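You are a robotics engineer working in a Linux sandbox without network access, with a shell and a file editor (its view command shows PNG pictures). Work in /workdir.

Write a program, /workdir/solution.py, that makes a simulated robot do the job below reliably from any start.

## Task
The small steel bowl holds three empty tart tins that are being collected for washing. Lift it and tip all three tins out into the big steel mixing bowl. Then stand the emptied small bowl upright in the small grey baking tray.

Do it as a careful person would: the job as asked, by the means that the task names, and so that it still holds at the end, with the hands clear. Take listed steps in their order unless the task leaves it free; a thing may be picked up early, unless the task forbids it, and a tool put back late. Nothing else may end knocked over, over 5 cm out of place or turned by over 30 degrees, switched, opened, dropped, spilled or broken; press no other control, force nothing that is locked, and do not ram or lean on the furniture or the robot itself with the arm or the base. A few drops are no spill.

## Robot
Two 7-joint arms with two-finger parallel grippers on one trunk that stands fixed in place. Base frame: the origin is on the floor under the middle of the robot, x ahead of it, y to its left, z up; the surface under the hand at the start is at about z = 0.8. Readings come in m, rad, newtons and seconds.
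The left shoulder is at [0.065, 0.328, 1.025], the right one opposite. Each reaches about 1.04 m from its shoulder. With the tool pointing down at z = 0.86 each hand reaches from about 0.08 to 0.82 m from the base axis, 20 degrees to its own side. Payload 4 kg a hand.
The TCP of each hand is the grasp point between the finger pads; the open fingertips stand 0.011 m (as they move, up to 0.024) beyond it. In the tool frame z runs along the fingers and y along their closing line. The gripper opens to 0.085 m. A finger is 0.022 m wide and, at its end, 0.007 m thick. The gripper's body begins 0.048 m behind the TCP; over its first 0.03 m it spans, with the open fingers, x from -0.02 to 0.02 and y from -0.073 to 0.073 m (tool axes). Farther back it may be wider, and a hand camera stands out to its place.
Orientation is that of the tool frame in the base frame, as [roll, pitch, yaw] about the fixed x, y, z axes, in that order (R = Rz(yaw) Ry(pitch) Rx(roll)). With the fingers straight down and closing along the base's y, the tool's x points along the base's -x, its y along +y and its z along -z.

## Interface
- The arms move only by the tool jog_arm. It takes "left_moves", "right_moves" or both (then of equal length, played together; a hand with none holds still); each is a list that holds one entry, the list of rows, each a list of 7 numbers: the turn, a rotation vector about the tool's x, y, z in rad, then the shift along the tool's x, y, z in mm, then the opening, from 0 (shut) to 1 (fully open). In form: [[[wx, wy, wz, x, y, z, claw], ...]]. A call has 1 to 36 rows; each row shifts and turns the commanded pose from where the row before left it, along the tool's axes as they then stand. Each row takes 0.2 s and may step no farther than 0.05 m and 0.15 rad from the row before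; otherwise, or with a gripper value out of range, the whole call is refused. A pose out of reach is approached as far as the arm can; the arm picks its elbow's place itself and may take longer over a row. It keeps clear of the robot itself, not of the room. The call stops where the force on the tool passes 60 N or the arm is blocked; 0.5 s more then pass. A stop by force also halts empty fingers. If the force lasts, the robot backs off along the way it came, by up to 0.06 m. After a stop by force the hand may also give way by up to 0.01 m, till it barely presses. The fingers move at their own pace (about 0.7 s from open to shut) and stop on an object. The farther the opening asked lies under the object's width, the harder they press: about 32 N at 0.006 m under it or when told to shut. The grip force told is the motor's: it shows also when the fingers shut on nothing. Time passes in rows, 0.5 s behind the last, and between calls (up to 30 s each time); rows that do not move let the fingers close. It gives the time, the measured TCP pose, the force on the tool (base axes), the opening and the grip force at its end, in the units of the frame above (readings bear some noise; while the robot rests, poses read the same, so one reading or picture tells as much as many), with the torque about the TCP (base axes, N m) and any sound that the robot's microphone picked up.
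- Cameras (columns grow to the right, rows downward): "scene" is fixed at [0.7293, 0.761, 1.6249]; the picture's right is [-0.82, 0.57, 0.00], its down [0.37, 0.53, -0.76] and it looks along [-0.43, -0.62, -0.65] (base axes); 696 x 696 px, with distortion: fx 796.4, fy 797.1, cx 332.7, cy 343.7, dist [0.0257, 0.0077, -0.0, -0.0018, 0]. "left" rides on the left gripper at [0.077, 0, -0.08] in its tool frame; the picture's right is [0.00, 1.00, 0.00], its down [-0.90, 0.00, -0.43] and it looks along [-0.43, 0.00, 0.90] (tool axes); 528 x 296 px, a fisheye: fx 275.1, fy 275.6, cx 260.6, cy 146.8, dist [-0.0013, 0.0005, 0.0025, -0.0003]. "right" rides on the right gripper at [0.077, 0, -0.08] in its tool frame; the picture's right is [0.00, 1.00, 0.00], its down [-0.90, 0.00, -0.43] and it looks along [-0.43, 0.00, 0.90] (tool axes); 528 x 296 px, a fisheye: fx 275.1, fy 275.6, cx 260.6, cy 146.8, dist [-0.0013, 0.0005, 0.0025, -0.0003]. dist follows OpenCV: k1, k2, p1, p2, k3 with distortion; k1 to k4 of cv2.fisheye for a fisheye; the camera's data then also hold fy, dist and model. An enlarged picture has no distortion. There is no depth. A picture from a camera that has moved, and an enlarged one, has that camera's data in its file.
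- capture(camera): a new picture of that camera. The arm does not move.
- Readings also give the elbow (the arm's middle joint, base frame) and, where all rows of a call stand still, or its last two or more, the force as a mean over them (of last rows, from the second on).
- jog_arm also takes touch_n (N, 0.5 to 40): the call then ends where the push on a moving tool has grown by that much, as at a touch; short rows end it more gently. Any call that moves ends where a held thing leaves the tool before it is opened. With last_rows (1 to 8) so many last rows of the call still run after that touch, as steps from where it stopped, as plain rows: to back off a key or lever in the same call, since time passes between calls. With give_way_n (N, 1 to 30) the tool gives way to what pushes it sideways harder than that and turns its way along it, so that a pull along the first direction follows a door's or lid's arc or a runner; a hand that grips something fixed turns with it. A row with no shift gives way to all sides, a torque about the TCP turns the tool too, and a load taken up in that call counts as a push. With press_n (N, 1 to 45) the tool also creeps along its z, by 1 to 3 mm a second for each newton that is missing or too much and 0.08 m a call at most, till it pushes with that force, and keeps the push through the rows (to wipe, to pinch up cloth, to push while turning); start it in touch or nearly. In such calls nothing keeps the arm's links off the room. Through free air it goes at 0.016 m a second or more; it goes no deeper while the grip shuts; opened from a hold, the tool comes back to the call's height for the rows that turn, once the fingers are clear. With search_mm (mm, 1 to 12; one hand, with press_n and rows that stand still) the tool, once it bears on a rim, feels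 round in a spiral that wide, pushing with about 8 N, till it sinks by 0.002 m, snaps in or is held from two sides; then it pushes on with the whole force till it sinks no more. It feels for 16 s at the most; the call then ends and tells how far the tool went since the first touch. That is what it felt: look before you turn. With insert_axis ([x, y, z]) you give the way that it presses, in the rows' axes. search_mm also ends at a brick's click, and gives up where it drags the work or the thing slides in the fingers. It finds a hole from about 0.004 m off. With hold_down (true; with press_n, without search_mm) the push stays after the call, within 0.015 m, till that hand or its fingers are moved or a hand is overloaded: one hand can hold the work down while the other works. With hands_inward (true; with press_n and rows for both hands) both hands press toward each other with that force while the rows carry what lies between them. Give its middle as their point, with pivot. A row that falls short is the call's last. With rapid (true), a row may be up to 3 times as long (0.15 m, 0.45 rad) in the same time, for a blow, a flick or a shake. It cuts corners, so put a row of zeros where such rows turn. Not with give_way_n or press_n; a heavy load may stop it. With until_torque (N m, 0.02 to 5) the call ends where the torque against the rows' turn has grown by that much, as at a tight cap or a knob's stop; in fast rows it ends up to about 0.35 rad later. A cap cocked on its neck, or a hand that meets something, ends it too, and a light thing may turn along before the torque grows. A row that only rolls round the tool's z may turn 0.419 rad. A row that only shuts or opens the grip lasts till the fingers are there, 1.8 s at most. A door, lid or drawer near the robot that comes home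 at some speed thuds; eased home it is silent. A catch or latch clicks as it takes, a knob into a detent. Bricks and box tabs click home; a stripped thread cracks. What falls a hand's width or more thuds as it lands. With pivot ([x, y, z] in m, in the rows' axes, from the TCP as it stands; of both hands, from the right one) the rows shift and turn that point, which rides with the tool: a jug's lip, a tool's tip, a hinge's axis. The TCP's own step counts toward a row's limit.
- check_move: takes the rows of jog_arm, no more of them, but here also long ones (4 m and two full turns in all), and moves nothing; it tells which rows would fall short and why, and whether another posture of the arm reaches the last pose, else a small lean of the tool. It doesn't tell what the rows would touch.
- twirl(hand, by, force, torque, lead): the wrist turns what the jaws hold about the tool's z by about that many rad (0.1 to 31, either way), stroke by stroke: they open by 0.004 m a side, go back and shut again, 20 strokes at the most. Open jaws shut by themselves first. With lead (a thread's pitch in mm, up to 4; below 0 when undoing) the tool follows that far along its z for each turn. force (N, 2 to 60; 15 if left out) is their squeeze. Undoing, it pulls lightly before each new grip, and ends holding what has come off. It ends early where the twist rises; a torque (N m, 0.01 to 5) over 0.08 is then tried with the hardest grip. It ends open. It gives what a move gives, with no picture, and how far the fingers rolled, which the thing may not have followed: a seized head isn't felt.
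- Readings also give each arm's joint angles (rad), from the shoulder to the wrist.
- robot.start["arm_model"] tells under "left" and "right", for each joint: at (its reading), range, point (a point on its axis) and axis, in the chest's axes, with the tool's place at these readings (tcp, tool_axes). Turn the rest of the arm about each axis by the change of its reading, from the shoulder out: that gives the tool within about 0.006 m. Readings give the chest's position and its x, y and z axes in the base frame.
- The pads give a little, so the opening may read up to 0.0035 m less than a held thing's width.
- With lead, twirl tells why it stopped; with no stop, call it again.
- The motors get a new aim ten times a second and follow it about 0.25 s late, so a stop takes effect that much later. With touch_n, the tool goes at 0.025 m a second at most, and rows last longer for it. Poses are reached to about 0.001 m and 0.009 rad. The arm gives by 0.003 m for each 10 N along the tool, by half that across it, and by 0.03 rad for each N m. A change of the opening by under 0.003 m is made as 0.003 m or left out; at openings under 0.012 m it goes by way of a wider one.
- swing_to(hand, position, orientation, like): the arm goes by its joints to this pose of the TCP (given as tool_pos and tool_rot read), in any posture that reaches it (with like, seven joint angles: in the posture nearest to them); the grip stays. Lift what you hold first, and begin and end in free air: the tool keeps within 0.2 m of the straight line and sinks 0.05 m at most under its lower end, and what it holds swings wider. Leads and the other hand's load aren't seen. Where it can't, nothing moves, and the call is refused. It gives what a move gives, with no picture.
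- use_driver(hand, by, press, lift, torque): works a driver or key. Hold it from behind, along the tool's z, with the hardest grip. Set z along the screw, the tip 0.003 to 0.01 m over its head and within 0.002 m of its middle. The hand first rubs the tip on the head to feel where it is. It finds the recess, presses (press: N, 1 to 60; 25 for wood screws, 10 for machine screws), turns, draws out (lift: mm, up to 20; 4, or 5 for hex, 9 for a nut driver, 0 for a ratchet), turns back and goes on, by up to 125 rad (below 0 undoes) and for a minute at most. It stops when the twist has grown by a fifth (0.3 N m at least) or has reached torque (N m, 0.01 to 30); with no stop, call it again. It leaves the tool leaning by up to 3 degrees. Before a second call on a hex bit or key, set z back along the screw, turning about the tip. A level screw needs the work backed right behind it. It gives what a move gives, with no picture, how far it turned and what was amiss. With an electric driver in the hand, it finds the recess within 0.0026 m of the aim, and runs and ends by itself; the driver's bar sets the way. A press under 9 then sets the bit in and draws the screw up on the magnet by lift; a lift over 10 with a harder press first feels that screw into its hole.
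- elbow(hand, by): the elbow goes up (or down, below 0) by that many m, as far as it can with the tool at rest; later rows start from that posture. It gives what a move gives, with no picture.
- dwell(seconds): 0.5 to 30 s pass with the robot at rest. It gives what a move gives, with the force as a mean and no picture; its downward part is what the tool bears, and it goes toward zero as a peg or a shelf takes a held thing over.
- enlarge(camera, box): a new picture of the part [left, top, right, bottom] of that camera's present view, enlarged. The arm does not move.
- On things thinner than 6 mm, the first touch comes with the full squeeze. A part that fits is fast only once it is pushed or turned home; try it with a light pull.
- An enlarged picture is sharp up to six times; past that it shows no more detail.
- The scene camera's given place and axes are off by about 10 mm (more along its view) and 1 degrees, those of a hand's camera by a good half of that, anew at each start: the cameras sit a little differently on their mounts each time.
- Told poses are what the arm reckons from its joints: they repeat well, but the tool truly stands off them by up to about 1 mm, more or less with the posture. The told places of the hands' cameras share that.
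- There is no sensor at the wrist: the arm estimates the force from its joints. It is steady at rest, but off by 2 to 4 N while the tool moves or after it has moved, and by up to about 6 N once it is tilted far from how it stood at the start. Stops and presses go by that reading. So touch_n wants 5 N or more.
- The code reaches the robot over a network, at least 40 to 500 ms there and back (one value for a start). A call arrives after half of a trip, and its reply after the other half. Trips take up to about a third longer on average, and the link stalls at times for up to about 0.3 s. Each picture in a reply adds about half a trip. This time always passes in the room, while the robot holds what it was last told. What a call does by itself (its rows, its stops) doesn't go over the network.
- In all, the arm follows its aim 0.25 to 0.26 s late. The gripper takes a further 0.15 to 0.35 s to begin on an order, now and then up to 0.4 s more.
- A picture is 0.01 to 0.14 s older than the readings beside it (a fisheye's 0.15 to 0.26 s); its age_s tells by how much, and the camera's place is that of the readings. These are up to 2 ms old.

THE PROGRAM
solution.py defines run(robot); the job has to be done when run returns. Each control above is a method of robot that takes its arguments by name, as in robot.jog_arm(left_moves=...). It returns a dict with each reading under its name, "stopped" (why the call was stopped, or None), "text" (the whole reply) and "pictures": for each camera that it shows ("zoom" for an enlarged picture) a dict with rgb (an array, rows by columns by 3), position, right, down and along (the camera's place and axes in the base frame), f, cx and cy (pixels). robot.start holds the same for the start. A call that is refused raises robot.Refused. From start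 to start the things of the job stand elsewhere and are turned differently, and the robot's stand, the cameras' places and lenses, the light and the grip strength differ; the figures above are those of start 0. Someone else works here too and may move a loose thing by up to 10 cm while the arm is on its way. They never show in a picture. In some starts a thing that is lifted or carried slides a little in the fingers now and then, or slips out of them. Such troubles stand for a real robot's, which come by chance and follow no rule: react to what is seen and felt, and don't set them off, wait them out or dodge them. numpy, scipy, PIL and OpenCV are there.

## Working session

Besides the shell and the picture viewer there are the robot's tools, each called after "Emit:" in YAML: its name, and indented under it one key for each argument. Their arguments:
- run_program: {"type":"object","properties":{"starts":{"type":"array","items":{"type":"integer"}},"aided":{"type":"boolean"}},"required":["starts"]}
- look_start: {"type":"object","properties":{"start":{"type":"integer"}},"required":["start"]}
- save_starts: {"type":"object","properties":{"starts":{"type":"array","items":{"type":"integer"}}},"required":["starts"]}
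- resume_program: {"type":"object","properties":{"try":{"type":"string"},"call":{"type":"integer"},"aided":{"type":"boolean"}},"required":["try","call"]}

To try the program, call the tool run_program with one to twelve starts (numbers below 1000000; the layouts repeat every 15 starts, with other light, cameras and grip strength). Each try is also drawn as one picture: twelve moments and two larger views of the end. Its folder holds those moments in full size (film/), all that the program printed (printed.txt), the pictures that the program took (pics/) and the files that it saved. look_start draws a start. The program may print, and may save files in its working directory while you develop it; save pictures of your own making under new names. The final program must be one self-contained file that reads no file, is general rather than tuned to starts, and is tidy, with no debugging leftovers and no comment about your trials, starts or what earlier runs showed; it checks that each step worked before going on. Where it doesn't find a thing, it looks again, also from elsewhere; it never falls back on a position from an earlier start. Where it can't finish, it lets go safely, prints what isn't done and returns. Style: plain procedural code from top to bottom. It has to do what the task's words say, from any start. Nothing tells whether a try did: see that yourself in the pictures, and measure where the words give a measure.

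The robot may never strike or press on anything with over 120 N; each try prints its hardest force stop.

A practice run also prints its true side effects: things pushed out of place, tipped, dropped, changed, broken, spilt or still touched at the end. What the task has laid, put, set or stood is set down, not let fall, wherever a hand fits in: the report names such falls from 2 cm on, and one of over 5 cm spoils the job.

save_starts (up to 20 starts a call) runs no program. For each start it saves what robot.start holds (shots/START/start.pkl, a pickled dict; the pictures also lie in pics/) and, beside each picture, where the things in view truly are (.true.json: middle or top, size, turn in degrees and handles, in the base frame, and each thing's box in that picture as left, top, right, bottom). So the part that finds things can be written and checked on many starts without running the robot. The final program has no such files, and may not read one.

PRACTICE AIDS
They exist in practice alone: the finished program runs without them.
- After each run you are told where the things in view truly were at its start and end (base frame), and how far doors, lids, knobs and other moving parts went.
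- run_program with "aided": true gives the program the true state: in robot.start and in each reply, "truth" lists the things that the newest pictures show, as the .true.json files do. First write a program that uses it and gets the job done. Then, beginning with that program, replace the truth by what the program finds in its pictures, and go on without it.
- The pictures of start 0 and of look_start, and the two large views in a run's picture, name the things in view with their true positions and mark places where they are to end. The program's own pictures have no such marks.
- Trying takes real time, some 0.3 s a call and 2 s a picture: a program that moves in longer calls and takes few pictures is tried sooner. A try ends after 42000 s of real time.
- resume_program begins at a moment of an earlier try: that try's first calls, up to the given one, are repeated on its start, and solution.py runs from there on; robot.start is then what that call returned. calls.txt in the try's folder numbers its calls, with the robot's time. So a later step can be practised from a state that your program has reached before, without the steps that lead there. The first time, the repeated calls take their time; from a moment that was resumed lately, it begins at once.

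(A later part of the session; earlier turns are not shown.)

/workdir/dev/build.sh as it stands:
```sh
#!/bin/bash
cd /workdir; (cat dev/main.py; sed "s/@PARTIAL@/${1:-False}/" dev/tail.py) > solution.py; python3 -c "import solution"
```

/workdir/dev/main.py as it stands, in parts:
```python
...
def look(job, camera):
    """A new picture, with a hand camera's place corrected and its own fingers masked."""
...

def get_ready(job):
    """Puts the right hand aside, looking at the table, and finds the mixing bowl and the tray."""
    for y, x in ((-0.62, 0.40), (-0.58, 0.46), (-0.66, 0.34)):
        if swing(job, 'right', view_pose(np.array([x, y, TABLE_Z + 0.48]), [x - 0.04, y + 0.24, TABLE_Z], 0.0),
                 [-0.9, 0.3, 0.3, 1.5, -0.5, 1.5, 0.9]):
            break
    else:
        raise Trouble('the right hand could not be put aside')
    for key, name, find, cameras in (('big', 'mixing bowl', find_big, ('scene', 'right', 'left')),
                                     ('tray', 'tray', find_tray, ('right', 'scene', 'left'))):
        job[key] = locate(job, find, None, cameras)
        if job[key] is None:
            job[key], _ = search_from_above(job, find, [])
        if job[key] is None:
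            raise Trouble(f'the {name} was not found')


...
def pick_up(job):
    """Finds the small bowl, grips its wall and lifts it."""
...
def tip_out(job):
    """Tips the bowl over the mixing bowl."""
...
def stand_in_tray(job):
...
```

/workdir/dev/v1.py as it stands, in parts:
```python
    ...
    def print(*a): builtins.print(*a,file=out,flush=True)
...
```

View /workdir/runs/007_start23/film.png

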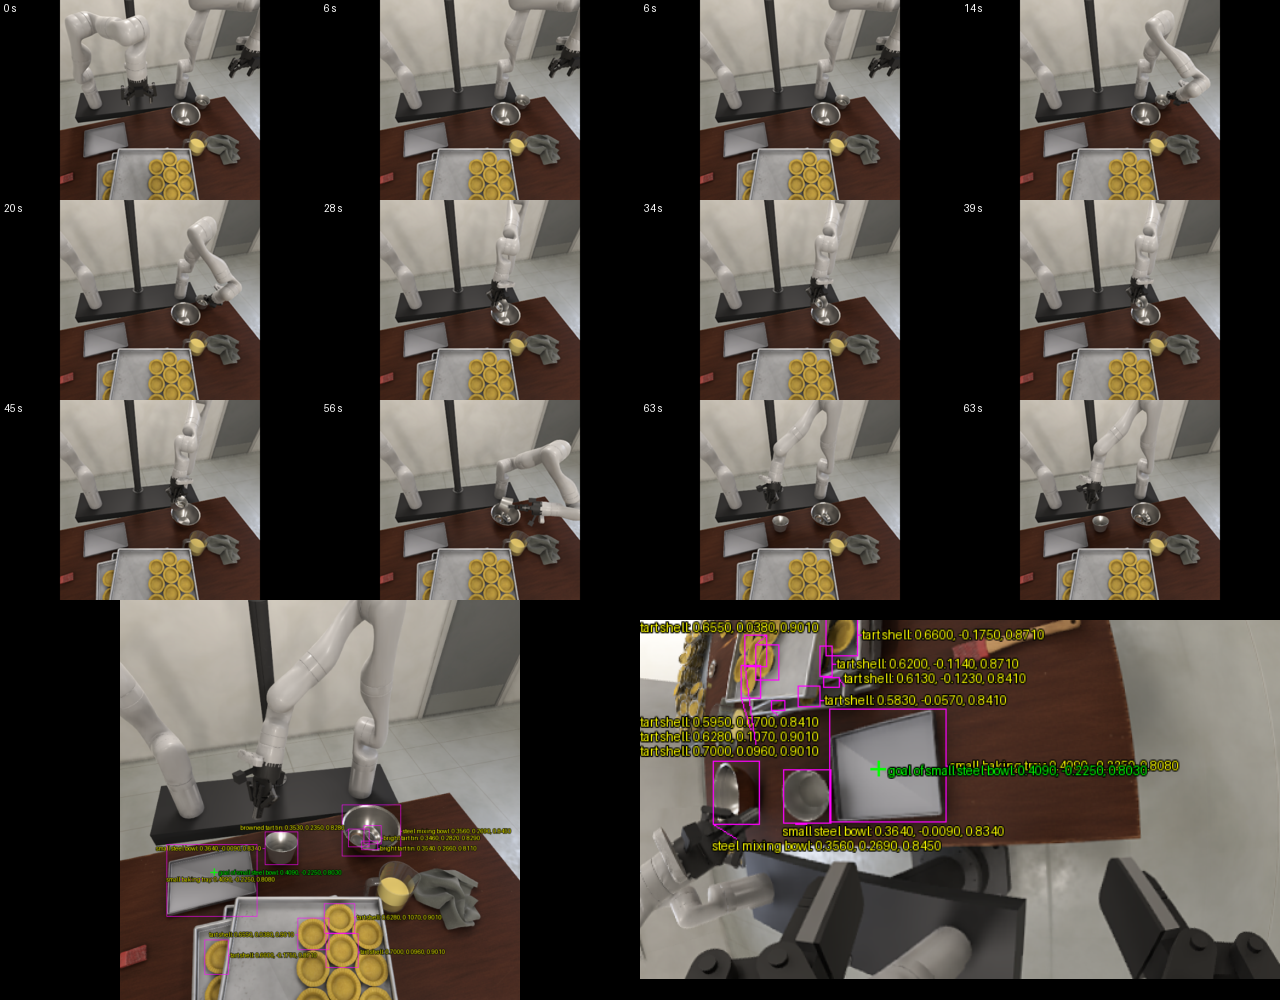

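```bash
cd /workdir && for d in runs/007_*; do echo "== $d"; grep -E "^    (rim|tray|shift|refused)|STOP|>>|carry False|check [^e]" $d/trace.txt | sed -E 's/^[0-9]+ jog_arm.*STOP/STOP/' | awk '{printf "%s | ", $0}' | sed -E 's/ +/ /g; s/\[[^]]*\]//g' | cut -c1-520; echo; echo -n "min elbow z: "; grep -oE "ez [0-9.]+" $d/trace.txt | sort -k2 -n | head -1; done
```

```text
== runs/007_start15
 shift 0.696  | shift 0.765  | rim 0.09 0.813  | tray 0.915  | rim 0.05 0.769  | rim 0.05 0.34  | rim 0.05 0.826  | rim 0.05 0.823  | rim 0.05 0.796  | rim 0.09 0.906  | tray 0.929  | STOP stopped in row 8 (left hand): the force on the tool changed by as much as was asked; the commanded pose now li , 10)] | carry False | rim 0.05 0.517  | tray 0.916  | 

min elbow z: ez 1.3061
== runs/007_start18
 shift 0.722  | shift 0.757  | rim 0.09 0.887  | tray 0.867  | rim 0.05 0.937  | rim 0.05 0.437  | rim 0.05 0.967  | rim 0.05 0.978  | rim 0.05 0.972  | rim 0.09 0.954  | tray 0.861  | STOP stopped in row 9 (left hand): the force on the tool changed by as much as was asked; the commanded pose now li , 0)] | carry False | rim 0.05 0.483  | tray 0.941  | 

min elbow z: ez 1.3109
== runs/007_start21
 shift 0.693  | shift 0.704  | rim 0.09 0.642  | tray 0.906  | rim 0.05 0.802  | rim 0.05 0.372  | rim 0.05 0.962  | rim 0.05 0.851  | rim 0.05 0.883  | rim 0.09 0.921  | tray 0.914  | STOP stopped in row 9 (left hand): the force on the tool changed by as much as was asked; the commanded pose now li , 0)] | carry False | rim 0.05 0.521  | tray 0.917  | 

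min elbow z: ez 1.2609
== runs/007_start22
 shift 0.75  | shift 0.689  | rim 0.09 0.886  | tray 0.912  | rim 0.05 0.677  | rim 0.05 0.379  | rim 0.05 0.817  | rim 0.05 0.827  | rim 0.05 0.809  | rim 0.09 0.896  | rim 0.09 0.943  | tray 0.914  | STOP stopped in row 9 (left hand): the force on the tool changed by as much as was asked; the commanded pose now li , 1)] | carry False | rim 0.05 0.493  | tray 0.94  | 

min elbow z: ez 1.2941
== runs/007_start23
 shift 0.622  | shift 0.65  | rim 0.09 0.908  | tray 0.904  | rim 0.05 0.608  | rim 0.05 0.317  | rim 0.05 0.799  | rim 0.05 0.858  | rim 0.05 0.819  | rim 0.09 0.843  | rim 0.09 0.966  | STOP stopped in row 12 (left hand): the held thing left the tool; the commanded pose is now the measured one , 18)] | >> heard: thud | 

min elbow z: ez 1.2929
== runs/007_start26
 shift 0.71  | shift 0.683  | rim 0.09 0.821  | tray 0.844  | rim 0.05 0.602  | rim 0.05 0.343  | rim 0.05 0.944  | rim 0.05 0.891  | rim 0.05 0.873  | rim 0.09 0.846  | rim 0.09 0.836  | tray 0.859  | STOP stopped in row 9 (left hand): the force on the tool changed by as much as was asked; the commanded pose now li , 0)] | carry False | rim 0.05 0.612  | tray 0.934  | 

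min elbow z: ez 1.3238
== runs/007_start27
 shift 0.71  | shift 0.727  | rim 0.09 0.861  | tray 0.883  | rim 0.05 0.825  | rim 0.05 0.364  | rim 0.05 0.861  | rim 0.05 0.874  | rim 0.05 0.851  | rim 0.09 0.905  | tray 0.889  | STOP stopped in row 9 (left hand): the force on the tool changed by as much as was asked; the commanded pose now li , 0)] | carry False | rim 0.05 0.642  | tray 0.934  | 

min elbow z: ez 1.3159
== runs/007_start28
 shift 0.726  | shift 0.688  | rim 0.09 0.916  | tray 0.915  | rim 0.05 0.569  | rim 0.05 0.358  | rim 0.05 0.769  | rim 0.05 0.824  | rim 0.05 0.829  | rim 0.09 0.924  | rim 0.09 0.927  | tray 0.933  | STOP stopped in row 9 (left hand): the force on the tool changed by as much as was asked; the commanded pose now li , 1)] | carry False | rim 0.05 0.482  | tray 0.931  | 

min elbow z: ez 1.3221
== runs/007_start29
 shift 0.679  | shift 0.69  | rim 0.09 0.867  | tray 0.889  | rim 0.05 0.854  | rim 0.05 0.334  | rim 0.05 0.82  | rim 0.05 0.839  | rim 0.05 0.839  | rim 0.09 0.933  | rim 0.09 0.942  | tray 0.908  | STOP stopped in row 8 (left hand): the force on the tool changed by as much as was asked; the commanded pose now li , 13)] | carry False | rim 0.05 0.492  | tray 0.924  | 

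min elbow z: ez 1.32
== runs/007_start40
 shift 0.697  | shift 0.72  | rim 0.09 0.877  | tray 0.9  | rim 0.05 0.953  | rim 0.05 0.405  | rim 0.05 0.973  | rim 0.05 0.979  | rim 0.05 0.972  | rim 0.09 0.951  | rim 0.09 0.954  | tray 0.904  | STOP stopped in row 9 (left hand): the force on the tool changed by as much as was asked; the commanded pose now li , 0)] | carry False | rim 0.05 0.494  | tray 0.928  | 

min elbow z: ez 1.3207
```

```bash
cd /workdir && cat dev/mont.py; sed -n 1,60p dev/kin.py; tail -22 runs/007_start27/trace.txt | cut -c1-260
```

```text
import sys
from PIL import Image
out,cols,h=sys.argv[1],int(sys.argv[2]),int(sys.argv[3])
ims=[Image.open(f).convert('RGB') for f in sys.argv[4:]]
ims=[i.resize((int(i.width*h/i.height),h),Image.LANCZOS) for i in ims]
rows=[ims[i:i+cols] for i in range(0,len(ims),cols)]
W=Image.new('RGB',(max(sum(i.width for i in r) for r in rows),h*len(rows)))
for k,r in enumerate(rows):
    x=0
    for i in r: W.paste(i,(x,k*h)); x+=i.width
W.save(out)
import sys; sys.path.insert(0,'dev')
import numpy as np, pickle, json
from scipy.spatial.transform import Rotation as Rot
from geo import grasp
M=pickle.load(open('shots/0/start.pkl','rb'))['arm_model']['left']
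AT=np.array(M['at']); RG=np.array(M['range']); PT=np.array(M['point'])+[0,0,1.0247]; AX=np.array(M['axis']); AX/=np.linalg.norm(AX,axis=1)[:,None]
TCP=np.array(M['tcp'])+[0,0,1.0247]; TR=np.array(M['tool_axes']).T
def rod(a,t):
    K=np.array([[0,-a[2],a[1]],[a[2],0,-a[0]],[-a[1],a[0],0]]); return np.eye(3)+np.sin(t)*K+(1-np.cos(t))*K@K
def fk(q):
    R=np.eye(3);t=np.zeros(3);ps=[];ax=[]
    for i in range(7):
        ps.append(R@PT[i]+t);ax.append(R@AX[i])
        Q=rod(AX[i],q[i]-AT[i]); t=t+R@(PT[i]-Q@PT[i]); R=R@Q
    return R@TCP+t,R@TR,np.array(ps),np.array(ax)
def ik(q,p,R,n=30,null=0.05):
    q=q.copy()
    for it in range(n):
        c,C,ps,ax=fk(q)
        e=np.r_[p-c,0.3*Rot.from_matrix(R@C.T).as_rotvec()]
        J=np.vstack([np.cross(ax,c-ps).T,0.3*ax.T])
        Ji=J.T@np.linalg.inv(J@J.T+1e-4*np.eye(6))
        m=np.minimum(q-RG[:,0],RG[:,1]-q); g=-np.sign(q-RG.mean(1))*np.exp(-m/0.3)
        dq=Ji@e+(np.eye(7)-Ji@J)@g*(null if it<n-3 else 0)
        q=np.clip(q+dq*min(1,0.3/(np.abs(dq).max()+1e-9)),RG[:,0],RG[:,1])
    c,C,ps,ax=fk(q)
    return q,np.linalg.norm(np.r_[p-c,0.3*Rot.from_matrix(R@C.T).as_rotvec()]),ps
def Z(a): return Rot.from_euler('z',a).as_matrix()
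def layout(s):
    th={}
    for c in ['scene','left','right']:
        for t in json.load(open(f'shots/{s}/pics/000_{c}.true.json'))['things']: th[t['name']]=np.array(t.get('centre',t.get('top')))
    return th['small steel bowl'],th['steel mixing bowl'],th['small baking tray']
def follow(q,poses):
    worst=9;err=0;jw=-1
    for p,R in poses:
        q,e,ps=ik(q,p,R,8,0.3); err=max(err,e)
        m=np.minimum(q-RG[:,0],RG[:,1]-q)
        if m.min()<worst: worst=m.min(); jw=m.argmin()+1
    return q,err,worst,jw
def heading_rot(R,psi): return Z(psi-np.arctan2(R[1,2],R[0,2]))
def to(q,p,R,psi0,psi1,p0):
    return [(p0+(p-p0)*k,Z((psi0-psi1)*(1-k))@R) for k in np.linspace(0,1,12)]
if __name__=='__main__':
  np.set_printoptions(precision=2,suppress=True,linewidth=200)
  for s in (1,-1):
    gp,gR=grasp(np.radians(45),s)
    for name,pos in [('small',(0.2,0.41)),('small',(0.265,0.26)),('small',(0.42,0.3)),('small',(0.358,0.47)),('tray',(0.3,-0.36)),('tray',(0.43,-0.3)),('tray',(0.36,-0.22))]:
        out=[]
        for psi in range(-150,181,30):
            B=heading_rot(gR,np.radians(psi)); p=np.array([*pos,0.861])+B@gp; R=B@gR
            best=-1
            for k in range(3):
                q0=AT.copy(); q0[6]+=-np.radians(psi) if k==0 else 0; q0[6]=(q0[6]+np.pi)%(2*np.pi)-np.pi
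                if k==2: q0=np.array([0,-.5,0,1.5,0,1.2,0.])+[1,0,0,0,0,0,0]
                q,e,ps=ik(q0,p,R,40,0.3)
                if e<0.003: best=max(best,np.minimum(q-RG[:,0],RG[:,1]-q)[[1,3,5]].min())
            out.append('%d:%.2f'%(psi,best))
        if s==1: print(name,pos,' '.join(out))
    for pos in [(0.39,-0.04),(0.276,0.143),(0.356,0.27),(0.29,0.06),(0.38,0.08)]:
36 capture left [('small s', [0.332, 0.038, 0.958], 29), ('steel m', [0.362, 0.085, 0.845], 0), ('bright ', [0.345, 0.086, 0.833], 36), ('browned', [0.384, 0.072, 0.825], 1), ('bright ', [0.361, 0.083, 0.811], 180), ('small b', [0.417, -0.244, 0.803], None)]
    check every row is in reach
38 jog_arm 20 t 77.2 p [0.3686, -0.2316, 0.9931] q [0.613, 0.574, -0.574, 1.508, 0.218, 0.6, 0.599] ez 1.38 w 0.005 23.3 F [0.6, 0.8, -0.8]  [('small s', [0.415, -0.246, 0.958], 1)]
    carry True
39 capture left [('small s', [0.415, -0.245, 0.958], 1), ('steel m', [0.362, 0.085, 0.845], 0), ('bright ', [0.361, 0.083, 0.811], 180), ('small b', [0.417, -0.244, 0.803], None)]
40 capture right [('small s', [0.415, -0.245, 0.958], 1), ('steel m', [0.362, 0.085, 0.845], 0), ('bright ', [0.361, 0.083, 0.811], 180), ('small b', [0.417, -0.244, 0.803], None)]
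    tray 0.889 [ 0.418 -0.246  0.816  1.623]
41 jog_arm 5 t 80.0 p [0.3667, -0.2321, 0.8962] q [0.663, 0.693, -0.489, 1.641, 0.281, 0.349, 0.564] ez 1.3501 w 0.005 22.9 F [-0.2, 0.7, 0.5]  [('small s', [0.413, -0.246, 0.861], 1)]
    carry True
42 capture left [('small s', [0.413, -0.246, 0.861], 1), ('steel m', [0.362, 0.085, 0.845], 0), ('bright ', [0.361, 0.083, 0.811], 180), ('small b', [0.417, -0.244, 0.803], None)]
43 jog_arm 9 t 82.9 p [0.3687, -0.2316, 0.8686] q [0.679, 0.735, -0.457, 1.663, 0.298, 0.283, 0.557] ez 1.339 w 0.0058 23.6 F [0.2, -0.6, 2.2] STOP stopped in row 9 (left hand): the force on the tool changed by as much as was asked; the commanded pose now li [
    carry False
44 capture left [('small s', [0.415, -0.245, 0.834], 0), ('steel m', [0.362, 0.085, 0.845], 0), ('bright ', [0.361, 0.083, 0.811], 180), ('small b', [0.417, -0.244, 0.803], None)]
45 jog_arm 4 t 85.0 p [0.3687, -0.2316, 0.8686] q [0.679, 0.735, -0.457, 1.663, 0.298, 0.283, 0.557] ez 1.339 w 0.0428 0.0 F [0.0, -0.8, 1.7]  [('small s', [0.415, -0.245, 0.834], 0)]
46 jog_arm 5 t 86.6 p [0.362, -0.1949, 0.9277] q [0.559, 0.597, -0.565, 1.723, 0.257, 0.38, 0.597] ez 1.3749 w 0.0428 0.1 F [-0.1, -0.6, 0.7]  [('small s', [0.415, -0.245, 0.834], 0)]
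47 jog_arm 5 t 88.3 p [0.3618, -0.1948, 1.0504] q [0.489, 0.464, -0.679, 1.506, 0.166, 0.73, 0.642] ez 1.403 w 0.0428 0.1 F [-0.2, 1.1, 0.2]  [('small s', [0.415, -0.245, 0.834], 0)]
48 capture left [('small s', [0.415, -0.245, 0.834], 0), ('steel m', [0.362, 0.085, 0.845], 0), ('bright ', [0.361, 0.083, 0.811], 180), ('small b', [0.417, -0.244, 0.803], None)]
    rim 0.05 0.642 [ 0.415 -0.245  0.865]
    tray 0.934 [ 0.418 -0.246  0.816  1.623]
49 swing_to left t 97.9 p [0.3349, -0.0128, 1.0944] q [1.484, 0.592, 0.759, 1.101, -0.002, 1.806, -2.053] ez 1.372 w 0.0428 0.0 F [0.3, -0.3, 2.2]  [('small s', [0.415, -0.245, 0.834], 0)]
50 jog_arm 4 t 100.0 p [0.3349, -0.0128, 1.0943] q [1.484, 0.592, 0.759, 1.101, -0.002, 1.808, -2.053] ez 1.372 w 0.0853 0.0 F [0.4, -0.3, 2.1]  [('small s', [0.415, -0.245, 0.834], 0)]
51 capture left [('small s', [0.415, -0.245, 0.834], 0), ('steel m', [0.362, 0.085, 0.845], 0), ('bright ', [0.345, 0.086, 0.833], 36), ('browned', [0.384, 0.072, 0.825], 1), ('bright ', [0.361, 0.083, 0.811], 180), ('small b', [0.417, -0.244, 0.803], None)]
```

```bash
cd /workdir && python3 - <<'E'
s=open('dev/main.py').read()
old=s[s.index("    get_ready(job)\n    pick_up(job)"):]
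new='''    get_ready(job)
    for _ in range(4):
        try:
            pick_up(job)
            if not job['emptied']:
                tip_out(job)
            stand_in_tray(job)
            break
        except Dropped:
            print('DROPPED', job['now']['t'], job['emptied'])
            job['now'] = robot.dwell(seconds=3)
            for c in ('scene', 'right', 'left'):
                look(job, c)
'''
s=s.replace(old,new)
open('dev/main.py','w').write(s)
E
dev/build.sh False
```

```text
(no output)
```

Emit:
run_program:
  starts: [100,101,102,103,104,105,106,107,108,109,110,111]
  aided: true

```text
start 100: the program ran to its end; ended at 70 s after 42 calls; force stops 0; side effects: none; picture: runs/008_start100/film.png
truly, at the start (base frame, m): small steel bowl middle [0.358, 0.469, 0.83], turned 104.0 degrees; steel mixing bowl middle [0.289, 0.215, 0.845], turned 71.0 degrees; bright tart tin middle [0.358, 0.469, 0.819], turned 105.0 degrees; small baking tray top [0.365, -0.241, 0.803], turned 97.0 degrees; tart shell middle [0.581, 0.093, 0.901], turned -26.0 degrees; tart shell middle [0.609, 0.024, 0.901], turned 161.0 degrees; tart shell middle [0.548, 0.055, 0.841], turned 150.0 degrees; tart shell middle [0.537, -0.071, 0.841], turned 33.0 degrees; tart shell middle [0.626, 0.15, 0.901], turned -48.0 degrees; tart shell middle [0.653, 0.083, 0.901], turned -86.0 degrees; tart shell middle [0.589, 0.116, 0.841], turned 101.0 degrees; tart shell middle [0.68, 0.014, 0.901], turned -171.0 degrees; custard jug middle [0.504, 0.253, 0.86], turned -93.0 degrees; tart shell middle [0.568, -0.138, 0.841], turned 63.0 degrees; tart shell middle [0.698, 0.139, 0.901], turned 92.0 degrees; tart shell middle [0.725, 0.072, 0.901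], turned 113.0 degrees
truly, at the end (base frame, m): small steel bowl middle [0.362, -0.245, 0.834], turned 159.0 degrees; steel mixing bowl middle [0.289, 0.215, 0.845], turned 71.0 degrees; bright tart tin middle [0.298, 0.237, 0.837], turned -30.0 degrees; browned tart tin middle [0.292, 0.193, 0.824], turned -101.0 degrees; bright tart tin middle [0.286, 0.212, 0.811], turned 43.0 degrees; small baking tray top [0.365, -0.241, 0.803], turned 97.0 degrees; tart shell middle [0.581, 0.093, 0.901], turned -26.0 degrees; custard jug middle [0.504, 0.253, 0.86], turned -93.0 degrees; tart shell middle [0.548, 0.055, 0.841], turned 150.0 degrees; tart shell middle [0.609, 0.024, 0.901], turned 161.0 degrees; tart shell middle [0.626, 0.15, 0.901], turned -48.0 degrees; tart shell middle [0.589, 0.116, 0.841], turned 101.0 degrees; tart shell middle [0.537, -0.071, 0.841], turned 33.0 degrees; tart shell middle [0.653, 0.083, 0.901], turned -86.0 degrees; tart shell middle [0.575, -0.129, 0.871], turned -161.0 degrees; tart shell middle [0.68, 0.014, 0.901], turned -171.0 degrees

start 101: the program ran to its end; ended at 97 s after 42 calls; force stops 0; side effects: none; picture: runs/008_start101/film.png
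truly, at the start (base frame, m): small steel bowl middle [0.324, 0.31, 0.83], turned 175.0 degrees; steel mixing bowl middle [0.329, 0.053, 0.845], turned 142.0 degrees; bright tart tin middle [0.324, 0.31, 0.819], turned 177.0 degrees; small baking tray top [0.347, -0.312, 0.803], turned 86.0 degrees; tart shell middle [0.547, -0.175, 0.841], turned 23.0 degrees; tart shell middle [0.634, -0.094, 0.901], turned 151.0 degrees; tart shell middle [0.619, -0.022, 0.901], turned -36.0 degrees; tart shell middle [0.58, -0.053, 0.841], turned 140.0 degrees; tart shell middle [0.565, -0.246, 0.841], turned 53.0 degrees; small baking tray middle [0.347, -0.312, 0.808], turned 86.0 degrees; tart shell middle [0.603, -0.305, 0.871], turned -32.0 degrees; custard jug middle [0.572, 0.15, 0.86], turned -104.0 degrees; tart shell middle [0.688, -0.044, 0.901], turned -96.0 degrees; tart shell middle [0.703, -0.117, 0.901], turned 179.0 degrees; tart shell middle [0.674, 0.027, 0.901], turned -58.0 degrees; tart shell middle [0.631, -0.001, 0.841], turned 91.0 degrees
truly, at the end (base frame, m): small steel bowl middle [0.349, -0.313, 0.834], turned -30.0 degrees; steel mixing bowl middle [0.329, 0.053, 0.845], turned 142.0 degrees; bright tart tin middle [0.335, 0.068, 0.834], turned 141.0 degrees; browned tart tin middle [0.354, 0.098, 0.844], turned 155.0 degrees; bright tart tin middle [0.327, 0.049, 0.811], turned -124.0 degrees; small baking tray top [0.347, -0.312, 0.803], turned 86.0 degrees; tart shell middle [0.619, -0.022, 0.901], turned -36.0 degrees; tart shell middle [0.547, -0.175, 0.841], turned 23.0 degrees; tart shell middle [0.58, -0.053, 0.841], turned 140.0 degrees; tart shell middle [0.634, -0.094, 0.901], turned 151.0 degrees; small baking tray middle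 [0.347, -0.312, 0.808], turned 86.0 degrees; pastry brush middle [0.505, -0.592, 0.806], turned 90.0 degrees; tart shell middle [0.574, -0.238, 0.871], turned -172.0 degrees; custard jug middle [0.572, 0.15, 0.86], turned -104.0 degrees; tart shell middle [0.565, -0.246, 0.841], turned 53.0 degrees; tart shell middle [0.631, -0.001, 0.841], turned 91.0 degrees

start 102: the program ran to its end; ended at 93 s after 42 calls; force stops 0; side effects: none; picture: runs/008_start102/film.png
truly, at the start (base frame, m): small steel bowl middle [0.296, 0.386, 0.83], turned -92.0 degrees; steel mixing bowl middle [0.362, 0.085, 0.845], turned 97.0 degrees; bright tart tin middle [0.296, 0.386, 0.819], turned -90.0 degrees; small baking tray top [0.417, -0.244, 0.803], turned 93.0 degrees; tart shell middle [0.652, 0.078, 0.901], turned -29.0 degrees; tart shell middle [0.599, -0.084, 0.841], turned 30.0 degrees; tart shell middle [0.675, 0.008, 0.901], turned 158.0 degrees; tart shell middle [0.633, -0.143, 0.871], turned -164.0 degrees; tart shell middle [0.616, 0.042, 0.841], turned 147.0 degrees; small baking tray middle [0.417, -0.244, 0.808], turned 93.0 degrees
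truly, at the end (base frame, m): small steel bowl middle [0.419, -0.246, 0.834], turned 50.0 degrees; steel mixing bowl middle [0.362, 0.085, 0.845], turned 97.0 degrees; bright tart tin middle [0.352, 0.105, 0.829], turned 154.0 degrees; browned tart tin middle [0.354, 0.103, 0.824], turned 147.0 degrees; bright tart tin middle [0.36, 0.082, 0.811], turned 148.0 degrees; small baking tray top [0.417, -0.244, 0.803], turned 93.0 degrees; tart shell middle [0.599, -0.084, 0.841], turned 30.0 degrees; small baking tray middle [0.417, -0.244, 0.808], turned 93.0 degrees; tart shell middle [0.652, 0.078, 0.901], turned -29.0 degrees; tart shell middle [0.616, 0.042, 0.841], turned 147.0 degrees; tart shell middle [0.675, 0.008, 0.901], turned 158.0 degrees; tart shell middle [0.633, -0.143, 0.871], turned -164.0 degrees; tart shell middle [0.661, 0.1, 0.841], turned 98.0 degrees; custard jug middle [0.583, 0.242, 0.86], turned -97.0 degrees; tart shell middle [0.7, 0.132, 0.901], turned -51.0 degrees; tart shell middle [0.723, 0.064, 0.901], turned -89.0 degrees

start 103: the program ran to its end; ended at 82 s after 42 calls; force stops 0; side effects: none; picture: runs/008_start103/film.png
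truly, at the start (base frame, m): small steel bowl middle [0.246, 0.442, 0.83], turned -66.0 degrees; steel mixing bowl middle [0.292, 0.06, 0.845], turned -139.0 degrees; bright tart tin middle [0.246, 0.442, 0.819], turned -65.0 degrees; small baking tray top [0.344, -0.288, 0.803], turned 90.0 degrees; tart shell middle [0.596, 0.019, 0.901], turned -33.0 degrees; tart shell middle [0.616, -0.052, 0.901], turned 155.0 degrees; tart shell middle [0.559, -0.014, 0.841], turned 143.0 degrees; tart shell middle [0.534, -0.139, 0.841], turned 27.0 degrees; custard jug middle [0.538, 0.187, 0.86], turned -100.0 degrees; tart shell middle [0.647, 0.071, 0.901], turned -54.0 degrees; tart shell middle [0.666, 0.001, 0.901], turned -92.0 degrees; tart shell middle [0.686, -0.071, 0.901], turned -177.0 degrees; tart shell middle [0.607, 0.041, 0.841], turned 95.0 degrees
truly, at the end (base frame, m): small steel bowl middle [0.337, -0.293, 0.834], turned 46.0 degrees; steel mixing bowl middle [0.292, 0.06, 0.845], turned -139.0 degrees; bright tart tin middle [0.284, 0.075, 0.832], turned -158.0 degrees; browned tart tin middle [0.276, 0.033, 0.826], turned -168.0 degrees; bright tart tin middle [0.291, 0.056, 0.811], turned 125.0 degrees; small baking tray top [0.344, -0.288, 0.803], turned 90.0 degrees; tart shell middle [0.534, -0.139, 0.841], turned 27.0 degrees; small baking tray middle [0.344, -0.288, 0.808], turned 90.0 degrees; tart shell middle [0.559, -0.014, 0.841], turned 143.0 degrees; tart shell middle [0.596, 0.019, 0.901], turned -33.0 degrees; tart shell middle [0.616, -0.052, 0.901], turned 155.0 degrees; tart shell middle [0.565, -0.2, 0.871], turned -168.0 degrees; pastry brush middle [0.519, -0.558, 0.806], turned 94.0 degrees; tart shell middle [0.557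, -0.208, 0.841], turned 57.0 degrees; custard jug middle [0.538, 0.187, 0.86], turned -100.0 degrees; tart shell middle [0.607, 0.041, 0.841], turned 95.0 degrees

start 104: the program ran to its end; ended at 82 s after 42 calls; force stops 0; side effects: none; picture: runs/008_start104/film.png
truly, at the start (base frame, m): small steel bowl middle [0.25, 0.432, 0.83], turned -167.0 degrees; steel mixing bowl middle [0.321, 0.144, 0.845], turned 88.0 degrees; bright tart tin middle [0.25, 0.432, 0.811], turned -167.0 degrees; bright tart tin middle [0.25, 0.432, 0.819], turned -166.0 degrees; small baking tray top [0.416, -0.227, 0.803], turned 97.0 degrees; tart shell middle [0.66, 0.039, 0.901], turned 161.0 degrees; tart shell middle [0.632, 0.107, 0.901], turned -26.0 degrees; tart shell middle [0.588, -0.057, 0.841], turned 33.0 degrees; tart shell middle [0.599, 0.07, 0.841], turned 150.0 degrees; custard jug middle [0.555, 0.268, 0.86], turned -93.0 degrees; tart shell middle [0.619, -0.123, 0.841], turned 63.0 degrees; tart shell middle [0.704, 0.097, 0.901], turned -86.0 degrees; tart shell middle [0.731, 0.028, 0.901], turned -171.0 degrees; tart shell middle [0.677, 0.165, 0.901], turned -48.0 degrees; tart shell middle [0.667, -0.175, 0.871], turned -22.0 degrees; tart shell middle [0.64, 0.13, 0.841], turned 101.0 degrees
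truly, at the end (base frame, m): small steel bowl middle [0.415, -0.223, 0.834], turned -37.0 degrees; steel mixing bowl middle [0.321, 0.144, 0.845], turned 88.0 degrees; bright tart tin middle [0.338, 0.159, 0.836], turned -32.0 degrees; browned tart tin middle [0.31, 0.127, 0.824], turned 14.0 degrees; bright tart tin middle [0.317, 0.141, 0.811], turned -143.0 degrees; small baking tray top [0.416, -0.227, 0.803], turned 97.0 degrees; tart shell middle [0.632, 0.107, 0.901], turned -26.0 degrees; tart shell middle [0.599, 0.07, 0.841], turned 150.0 degrees; tart shell middle [0.588, -0.057, 0.841], turned 33.0 degrees; tart shell middle [0.66, 0.039, 0.901], turned 161.0 degrees; small baking tray middle [0.416, -0.227, 0.808], turned 97.0 degrees; custard jug middle [0.555, 0.268, 0.86], turned -93.0 degrees; tart shell middle [0.626, -0.114, 0.871], turned -161.0 degrees; tart shell middle [0.64, 0.13, 0.841], turned 101.0 degrees; tart shell middle [0.619, -0.123, 0.841], turned 63.0 degrees; tart shell middle [0.677, 0.165, 0.901], turned -48.0 degrees

start 105: the program ran to its end; ended at 85 s after 39 calls; force stops 0; side effects: none; picture: runs/008_start105/film.png
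truly, at the start (base frame, m): small steel bowl middle [0.3, 0.489, 0.83], turned 52.0 degrees; steel mixing bowl middle [0.38, 0.082, 0.845], turned 81.0 degrees; bright tart tin middle [0.3, 0.489, 0.819], turned 53.0 degrees; small baking tray top [0.422, -0.26, 0.803], turned 92.0 degrees; tart shell middle [0.661, 0.058, 0.901], turned -30.0 degrees; tart shell middle [0.684, -0.012, 0.901], turned 157.0 degrees; tart shell middle [0.625, 0.023, 0.841], turned 146.0 degrees; tart shell middle [0.606, -0.102, 0.841], turned 29.0 degrees; tart shell middle [0.732, 0.043, 0.901], turned -90.0 degrees; tart shell middle [0.71, 0.112, 0.901], turned -52.0 degrees; tart shell middle [0.671, 0.08, 0.841], turned 97.0 degrees; tart shell middle [0.754, -0.028, 0.901], turned -175.0 degrees; tart shell middle [0.631, -0.171, 0.841], turned 59.0 degrees; custard jug middle [0.596, 0.224, 0.86], turned -98.0 degrees; tart shell middle [0.675, -0.226, 0.871], turned -26.0 degrees; tart shell middle [0.781, 0.096, 0.901], turned 88.0 degrees
truly, at the end (base frame, m): small steel bowl middle [0.423, -0.258, 0.834], turned 176.0 degrees; steel mixing bowl middle [0.38, 0.082, 0.845], turned 81.0 degrees; browned tart tin middle [0.37, 0.072, 0.82], turned 166.0 degrees; small baking tray top [0.422, -0.26, 0.803], turned 92.0 degrees; tart shell middle [0.606, -0.102, 0.841], turned 29.0 degrees; tart shell middle [0.661, 0.058, 0.901], turned -30.0 degrees; tart shell middle [0.625, 0.023, 0.841], turned 146.0 degrees; small baking tray middle [0.422, -0.26, 0.808], turned 92.0 degrees; tart shell middle [0.684, -0.012, 0.901], turned 157.0 degrees; tart shell middle [0.639, -0.162, 0.871], turned -165.0 degrees; tart shell middle [0.631, -0.171, 0.841], turned 59.0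 degrees; custard jug middle [0.596, 0.224, 0.86], turned -98.0 degrees; tart shell middle [0.671, 0.08, 0.841], turned 97.0 degrees; tart shell middle [0.71, 0.112, 0.901], turned -52.0 degrees; tart shell middle [0.732, 0.043, 0.901], turned -90.0 degrees

start 106: the program ran to its end; ended at 87 s after 42 calls; force stops 0; side effects: none; picture: runs/008_start106/film.png
truly, at the start (base frame, m): small steel bowl middle [0.297, 0.277, 0.83], turned -54.0 degrees; steel mixing bowl middle [0.384, 0.067, 0.845], turned 98.0 degrees; bright tart tin middle [0.297, 0.277, 0.819], turned -52.0 degrees; small baking tray top [0.442, -0.22, 0.803], turned 96.0 degrees; custard jug middle [0.588, 0.273, 0.86], turned -94.0 degrees; tart shell middle [0.663, 0.111, 0.901], turned -27.0 degrees; small baking tray middle [0.442, -0.22, 0.808], turned 96.0 degrees; tart shell middle [0.709, 0.168, 0.901], turned -49.0 degrees; tart shell middle [0.629, 0.074, 0.841], turned 149.0 degrees; tart shell middle [0.653, -0.11, 0.871], turned -162.0 degrees; tart shell middle [0.671, 0.134, 0.841], turned 100.0 degrees; tart shell middle [0.617, -0.052, 0.841], turned 33.0 degrees; tart shell middle [0.689, 0.042, 0.901], turned 160.0 degrees; tart shell middle [0.735, 0.1, 0.901], turned -87.0 degrees; tart shell middle [0.646, -0.119, 0.841], turned 62.0 degrees
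truly, at the end (base frame, m): small steel bowl middle [0.447, -0.22, 0.834], turned 92.0 degrees; steel mixing bowl middle [0.384, 0.067, 0.845], turned 98.0 degrees; bright tart tin middle [0.371, 0.069, 0.828], turned -109.0 degrees; browned tart tin middle [0.371, 0.069, 0.824], turned 143.0 degrees; bright tart tin middle [0.38, 0.065, 0.811], turned 80.0 degrees; small baking tray top [0.442, -0.22, 0.803], turned 96.0 degrees; small baking tray middle [0.442, -0.22, 0.808], turned 96.0 degrees; tart shell middle [0.617, -0.052, 0.841], turned 33.0 degrees; tart shell middle [0.653, -0.11, 0.871], turned -162.0 degrees; tart shell middle [0.629, 0.074, 0.841], turned 149.0 degrees; tart shell middle [0.663, 0.111, 0.901], turned -27.0 degrees; tart shell middle [0.689, 0.042, 0.901], turned 160.0 degrees; tart shell middle [0.646, -0.119, 0.841], turned 62.0 degrees

start 107: the program ran to its end; ended at 75 s after 42 calls; force stops 0; side effects: none; picture: runs/008_start107/film.png
truly, at the start (base frame, m): small steel bowl middle [0.338, 0.241, 0.83], turned 164.0 degrees; steel mixing bowl middle [0.355, -0.043, 0.845], turned 14.0 degrees; browned tart tin middle [0.338, 0.241, 0.815], turned 164.0 degrees; bright tart tin middle [0.338, 0.241, 0.819], turned 166.0 degrees; small baking tray top [0.381, -0.331, 0.803], turned 93.0 degrees; small baking tray middle [0.381, -0.331, 0.808], turned 93.0 degrees; custard jug middle [0.554, 0.152, 0.86], turned -97.0 degrees; tart shell middle [0.564, -0.174, 0.841], turned 29.0 degrees; tart shell middle [0.634, -0.297, 0.871], turned -26.0 degrees; tart shell middle [0.62, -0.013, 0.901], turned -30.0 degrees; tart shell middle [0.642, -0.084, 0.901], turned 157.0 degrees; tart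 shell middle [0.669, 0.041, 0.901], turned -52.0 degrees; tart shell middle [0.584, -0.048, 0.841], turned 146.0 degrees
truly, at the end (base frame, m): small steel bowl middle [0.38, -0.332, 0.834], turned -24.0 degrees; steel mixing bowl middle [0.355, -0.043, 0.845], turned 14.0 degrees; bright tart tin middle [0.367, -0.033, 0.829], turned 48.0 degrees; browned tart tin middle [0.336, -0.069, 0.827], turned 51.0 degrees; bright tart tin middle [0.352, -0.045, 0.811], turned -147.0 degrees; small baking tray top [0.381, -0.331, 0.803], turned 93.0 degrees; small baking tray middle [0.381, -0.331, 0.808], turned 93.0 degrees; tart shell middle [0.564, -0.174, 0.841], turned 29.0 degrees; tart shell middle [0.584, -0.048, 0.841], turned 146.0 degrees; tart shell middle [0.62, -0.013, 0.901], turned -30.0 degrees; pastry brush middle [0.568, -0.593, 0.806], turned 97.0 degrees; tart shell middle [0.642, -0.084, 0.901], turned 157.0 degrees; custard jug middle [0.554, 0.152, 0.86], turned -97.0 degrees; tart shell middle [0.598, -0.234, 0.871], turned -165.0 degrees

start 108: the program ran to its end; ended at 93 s after 42 calls; force stops 0; side effects: none; picture: runs/008_start108/film.png
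truly, at the start (base frame, m): small steel bowl middle [0.362, 0.314, 0.83], turned -34.0 degrees; steel mixing bowl middle [0.364, 0.123, 0.845], turned 16.0 degrees; bright tart tin middle [0.362, 0.314, 0.811], turned -34.0 degrees; browned tart tin middle [0.362, 0.314, 0.815], turned -34.0 degrees; bright tart tin middle [0.362, 0.314, 0.819], turned -32.0 degrees; small baking tray top [0.418, -0.26, 0.803], turned 96.0 degrees; tart shell middle [0.593, -0.093, 0.841], turned 32.0 degrees; tart shell middle [0.666, 0.001, 0.901], turned 160.0 degrees; tart shell middle [0.639, 0.07, 0.901], turned -27.0 degrees; custard jug middle [0.565, 0.232, 0.86], turned -94.0 degrees; small baking tray middle [0.418, -0.26, 0.808], turned 96.0 degrees; tart shell middle [0.605, 0.033, 0.841], turned 149.0 degrees; tart shell middle [0.622, -0.16, 0.841], turned 62.0 degrees
truly, at the end (base frame, m): small steel bowl middle [0.418, -0.263, 0.834], turned 107.0 degrees; steel mixing bowl middle [0.364, 0.123, 0.845], turned 16.0 degrees; bright tart tin middle [0.369, 0.136, 0.824], turned -172.0 degrees; browned tart tin middle [0.376, 0.134, 0.831], turned -127.0 degrees; bright tart tin middle [0.362, 0.12, 0.811], turned 70.0 degrees; small baking tray top [0.418, -0.26, 0.803], turned 96.0 degrees; tart shell middle [0.639, 0.07, 0.901], turned -27.0 degrees; tart shell middle [0.605, 0.033, 0.841], turned 149.0 degrees; tart shell middle [0.593, -0.093, 0.841], turned 32.0 degrees; tart shell middle [0.666, 0.001, 0.901], turned 160.0 degrees; custard jug middle [0.565, 0.232, 0.86], turned -94.0 degrees; tart shell middle [0.629, -0.151, 0.871], turned -162.0 degrees; tart shell middle [0.648, 0.093, 0.841], turned 100.0 degrees; tart shell middle [0.685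, 0.127, 0.901], turned -49.0 degrees; tart shell middle [0.711, 0.059, 0.901], turned -87.0 degrees; small baking tray middle [0.418, -0.26, 0.808], turned 96.0 degrees

start 109: the program ran to its end; ended at 70 s after 39 calls; force stops 0; side effects: none; picture: runs/008_start109/film.png
truly, at the start (base frame, m): small steel bowl middle [0.199, 0.411, 0.83], turned -173.0 degrees; steel mixing bowl middle [0.276, 0.143, 0.845], turned -1.0 degrees; bright tart tin middle [0.199, 0.411, 0.819], turned -172.0 degrees; small baking tray top [0.359, -0.267, 0.803], turned 96.0 degrees; tart shell middle [0.577, 0.065, 0.901], turned -26.0 degrees; tart shell middle [0.604, -0.004, 0.901], turned 161.0 degrees; tart shell middle [0.649, 0.055, 0.901], turned -86.0 degrees; tart shell middle [0.544, 0.028, 0.841], turned 150.0 degrees; tart shell middle [0.622, 0.122, 0.901], turned -48.0 degrees; tart shell middle [0.532, -0.098, 0.841], turned 33.0 degrees; tart shell middle [0.676, -0.015, 0.901], turned -171.0 degrees; tart shell middle [0.585, 0.088, 0.841], turned 101.0 degrees; tart shell middle [0.694, 0.111, 0.901], turned 92.0 degrees; tart shell middle [0.72, 0.043, 0.901], turned 112.0 degrees; tart shell middle [0.61, -0.217, 0.871], turned -22.0 degrees; tart shell middle [0.747, -0.026, 0.901], turned -41.0 degrees
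truly, at the end (base frame, m): small steel bowl middle [0.361, -0.284, 0.834], turned -62.0 degrees; steel mixing bowl middle [0.276, 0.143, 0.845], turned -1.0 degrees; bright tart tin middle [0.298, 0.184, 0.837], turned -136.0 degrees; browned tart tin middle [0.259, 0.147, 0.824], turned 121.0 degrees; bright tart tin middle [0.274, 0.14, 0.811], turned -130.0 degrees; small baking tray top [0.359, -0.267, 0.803], turned 96.0 degrees; tart shell middle [0.577, 0.065, 0.901], turned -26.0 degrees; tart shell middle [0.544, 0.028, 0.841], turned 150.0 degrees; custard jug middle [0.501, 0.226, 0.86], turned -94.0 degrees; tart shell middle [0.532, -0.098, 0.841], turned 33.0 degrees; tart shell middle [0.604, -0.004, 0.901], turned 161.0 degrees; tart shell middle [0.585, 0.088, 0.841], turned 101.0 degrees; tart shell middle [0.622, 0.122, 0.901], turned -48.0 degrees; tart shell middle [0.569, -0.156, 0.871], turned -162.0 degrees; small baking tray middle [0.359, -0.267, 0.808], turned 96.0 degrees; tart shell middle [0.649, 0.055, 0.901], turned -86.0 degrees

start 110: the program ran to its end; ended at 167 s after 86 calls; force stops 0; side effects: none; picture: runs/008_start110/film.png
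truly, at the start (base frame, m): small steel bowl middle [0.418, 0.3, 0.83], turned 55.0 degrees; steel mixing bowl middle [0.384, 0.063, 0.845], turned -138.0 degrees; bright tart tin middle [0.418, 0.3, 0.819], turned 57.0 degrees; small baking tray top [0.448, -0.254, 0.803], turned 97.0 degrees; custard jug middle [0.587, 0.241, 0.86], turned -93.0 degrees; tart shell middle [0.664, 0.08, 0.901], turned -26.0 degrees; small baking tray middle [0.448, -0.254, 0.808], turned 97.0 degrees; tart shell middle [0.709, 0.137, 0.901], turned -48.0 degrees; tart shell middle [0.631, 0.043, 0.841], turned 150.0 degrees; tart shell middle [0.62, -0.084, 0.841], turned 33.0 degrees; tart shell middle [0.672, 0.103, 0.841], turned 101.0 degrees; tart shell middle [0.692, 0.011, 0.901], turned 161.0 degrees; tart shell middle [0.736, 0.07, 0.901], turned -86.0 degrees; tart shell middle [0.651, -0.15, 0.841], turned 63.0 degrees; tart shell middle [0.781, 0.126, 0.901], turned 92.0 degrees
truly, at the end (base frame, m): small steel bowl middle [0.444, -0.272, 0.834], turned -152.0 degrees; steel mixing bowl middle [0.384, 0.063, 0.845], turned -138.0 degrees; bright tart tin middle [0.402, 0.062, 0.833], turned -5.0 degrees; browned tart tin middle [0.361, 0.051, 0.824], turned -12.0 degrees; bright tart tin middle [0.383, 0.06, 0.811], turned -49.0 degrees; small baking tray top [0.448, -0.254, 0.803], turned 97.0 degrees; small baking tray middle [0.448, -0.254, 0.808], turned 97.0 degrees; tart shell middle [0.62, -0.084, 0.841], turned 33.0 degrees; tart shell middle [0.631, 0.043, 0.841], turned 150.0 degrees; tart shell middle [0.664, 0.08, 0.901], turned -26.0 degrees; tart shell middle [0.692, 0.011, 0.901], turned 161.0 degrees; tart shell middle [0.658, -0.141, 0.871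], turned -161.0 degrees; tart shell middle [0.651, -0.15, 0.841], turned 63.0 degrees

start 111: the program ran to its end; ended at 77 s after 42 calls; force stops 0; side effects: none; picture: runs/008_start111/film.png
truly, at the start (base frame, m): small steel bowl middle [0.357, 0.439, 0.83], turned -89.0 degrees; steel mixing bowl middle [0.393, -0.013, 0.845], turned 58.0 degrees; bright tart tin middle [0.357, 0.439, 0.819], turned -88.0 degrees; small baking tray top [0.428, -0.295, 0.803], turned 92.0 degrees; tart shell middle [0.615, -0.14, 0.841], turned 28.0 degrees; small baking tray middle [0.428, -0.295, 0.808], turned 92.0 degrees; tart shell middle [0.673, 0.019, 0.901], turned -31.0 degrees; tart shell middle [0.694, -0.051, 0.901], turned 156.0 degrees; tart shell middle [0.636, -0.015, 0.841], turned 145.0 degrees; tart shell middle [0.639, -0.209, 0.841], turned 58.0 degrees; custard jug middle [0.609, 0.186, 0.86], turned -98.0 degrees
truly, at the end (base frame, m): small steel bowl middle [0.422, -0.303, 0.834], turned 45.0 degrees; steel mixing bowl middle [0.393, -0.013, 0.845], turned 58.0 degrees; bright tart tin middle [0.375, -0.005, 0.835], turned 89.0 degrees; browned tart tin middle [0.41, -0.026, 0.824], turned -137.0 degrees; bright tart tin middle [0.39, -0.017, 0.811], turned 130.0 degrees; small baking tray top [0.428, -0.295, 0.803], turned 92.0 degrees; small baking tray middle [0.428, -0.295, 0.808], turned 92.0 degrees; tart shell middle [0.615, -0.14, 0.841], turned 28.0 degrees; tart shell middle [0.636, -0.015, 0.841], turned 145.0 degrees; tart shell middle [0.673, 0.019, 0.901], turned -31.0 degrees; tart shell middle [0.694, -0.051, 0.901], turned 156.0 degrees; tart shell middle [0.647, -0.201, 0.871], turned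 -166.0 degrees
```

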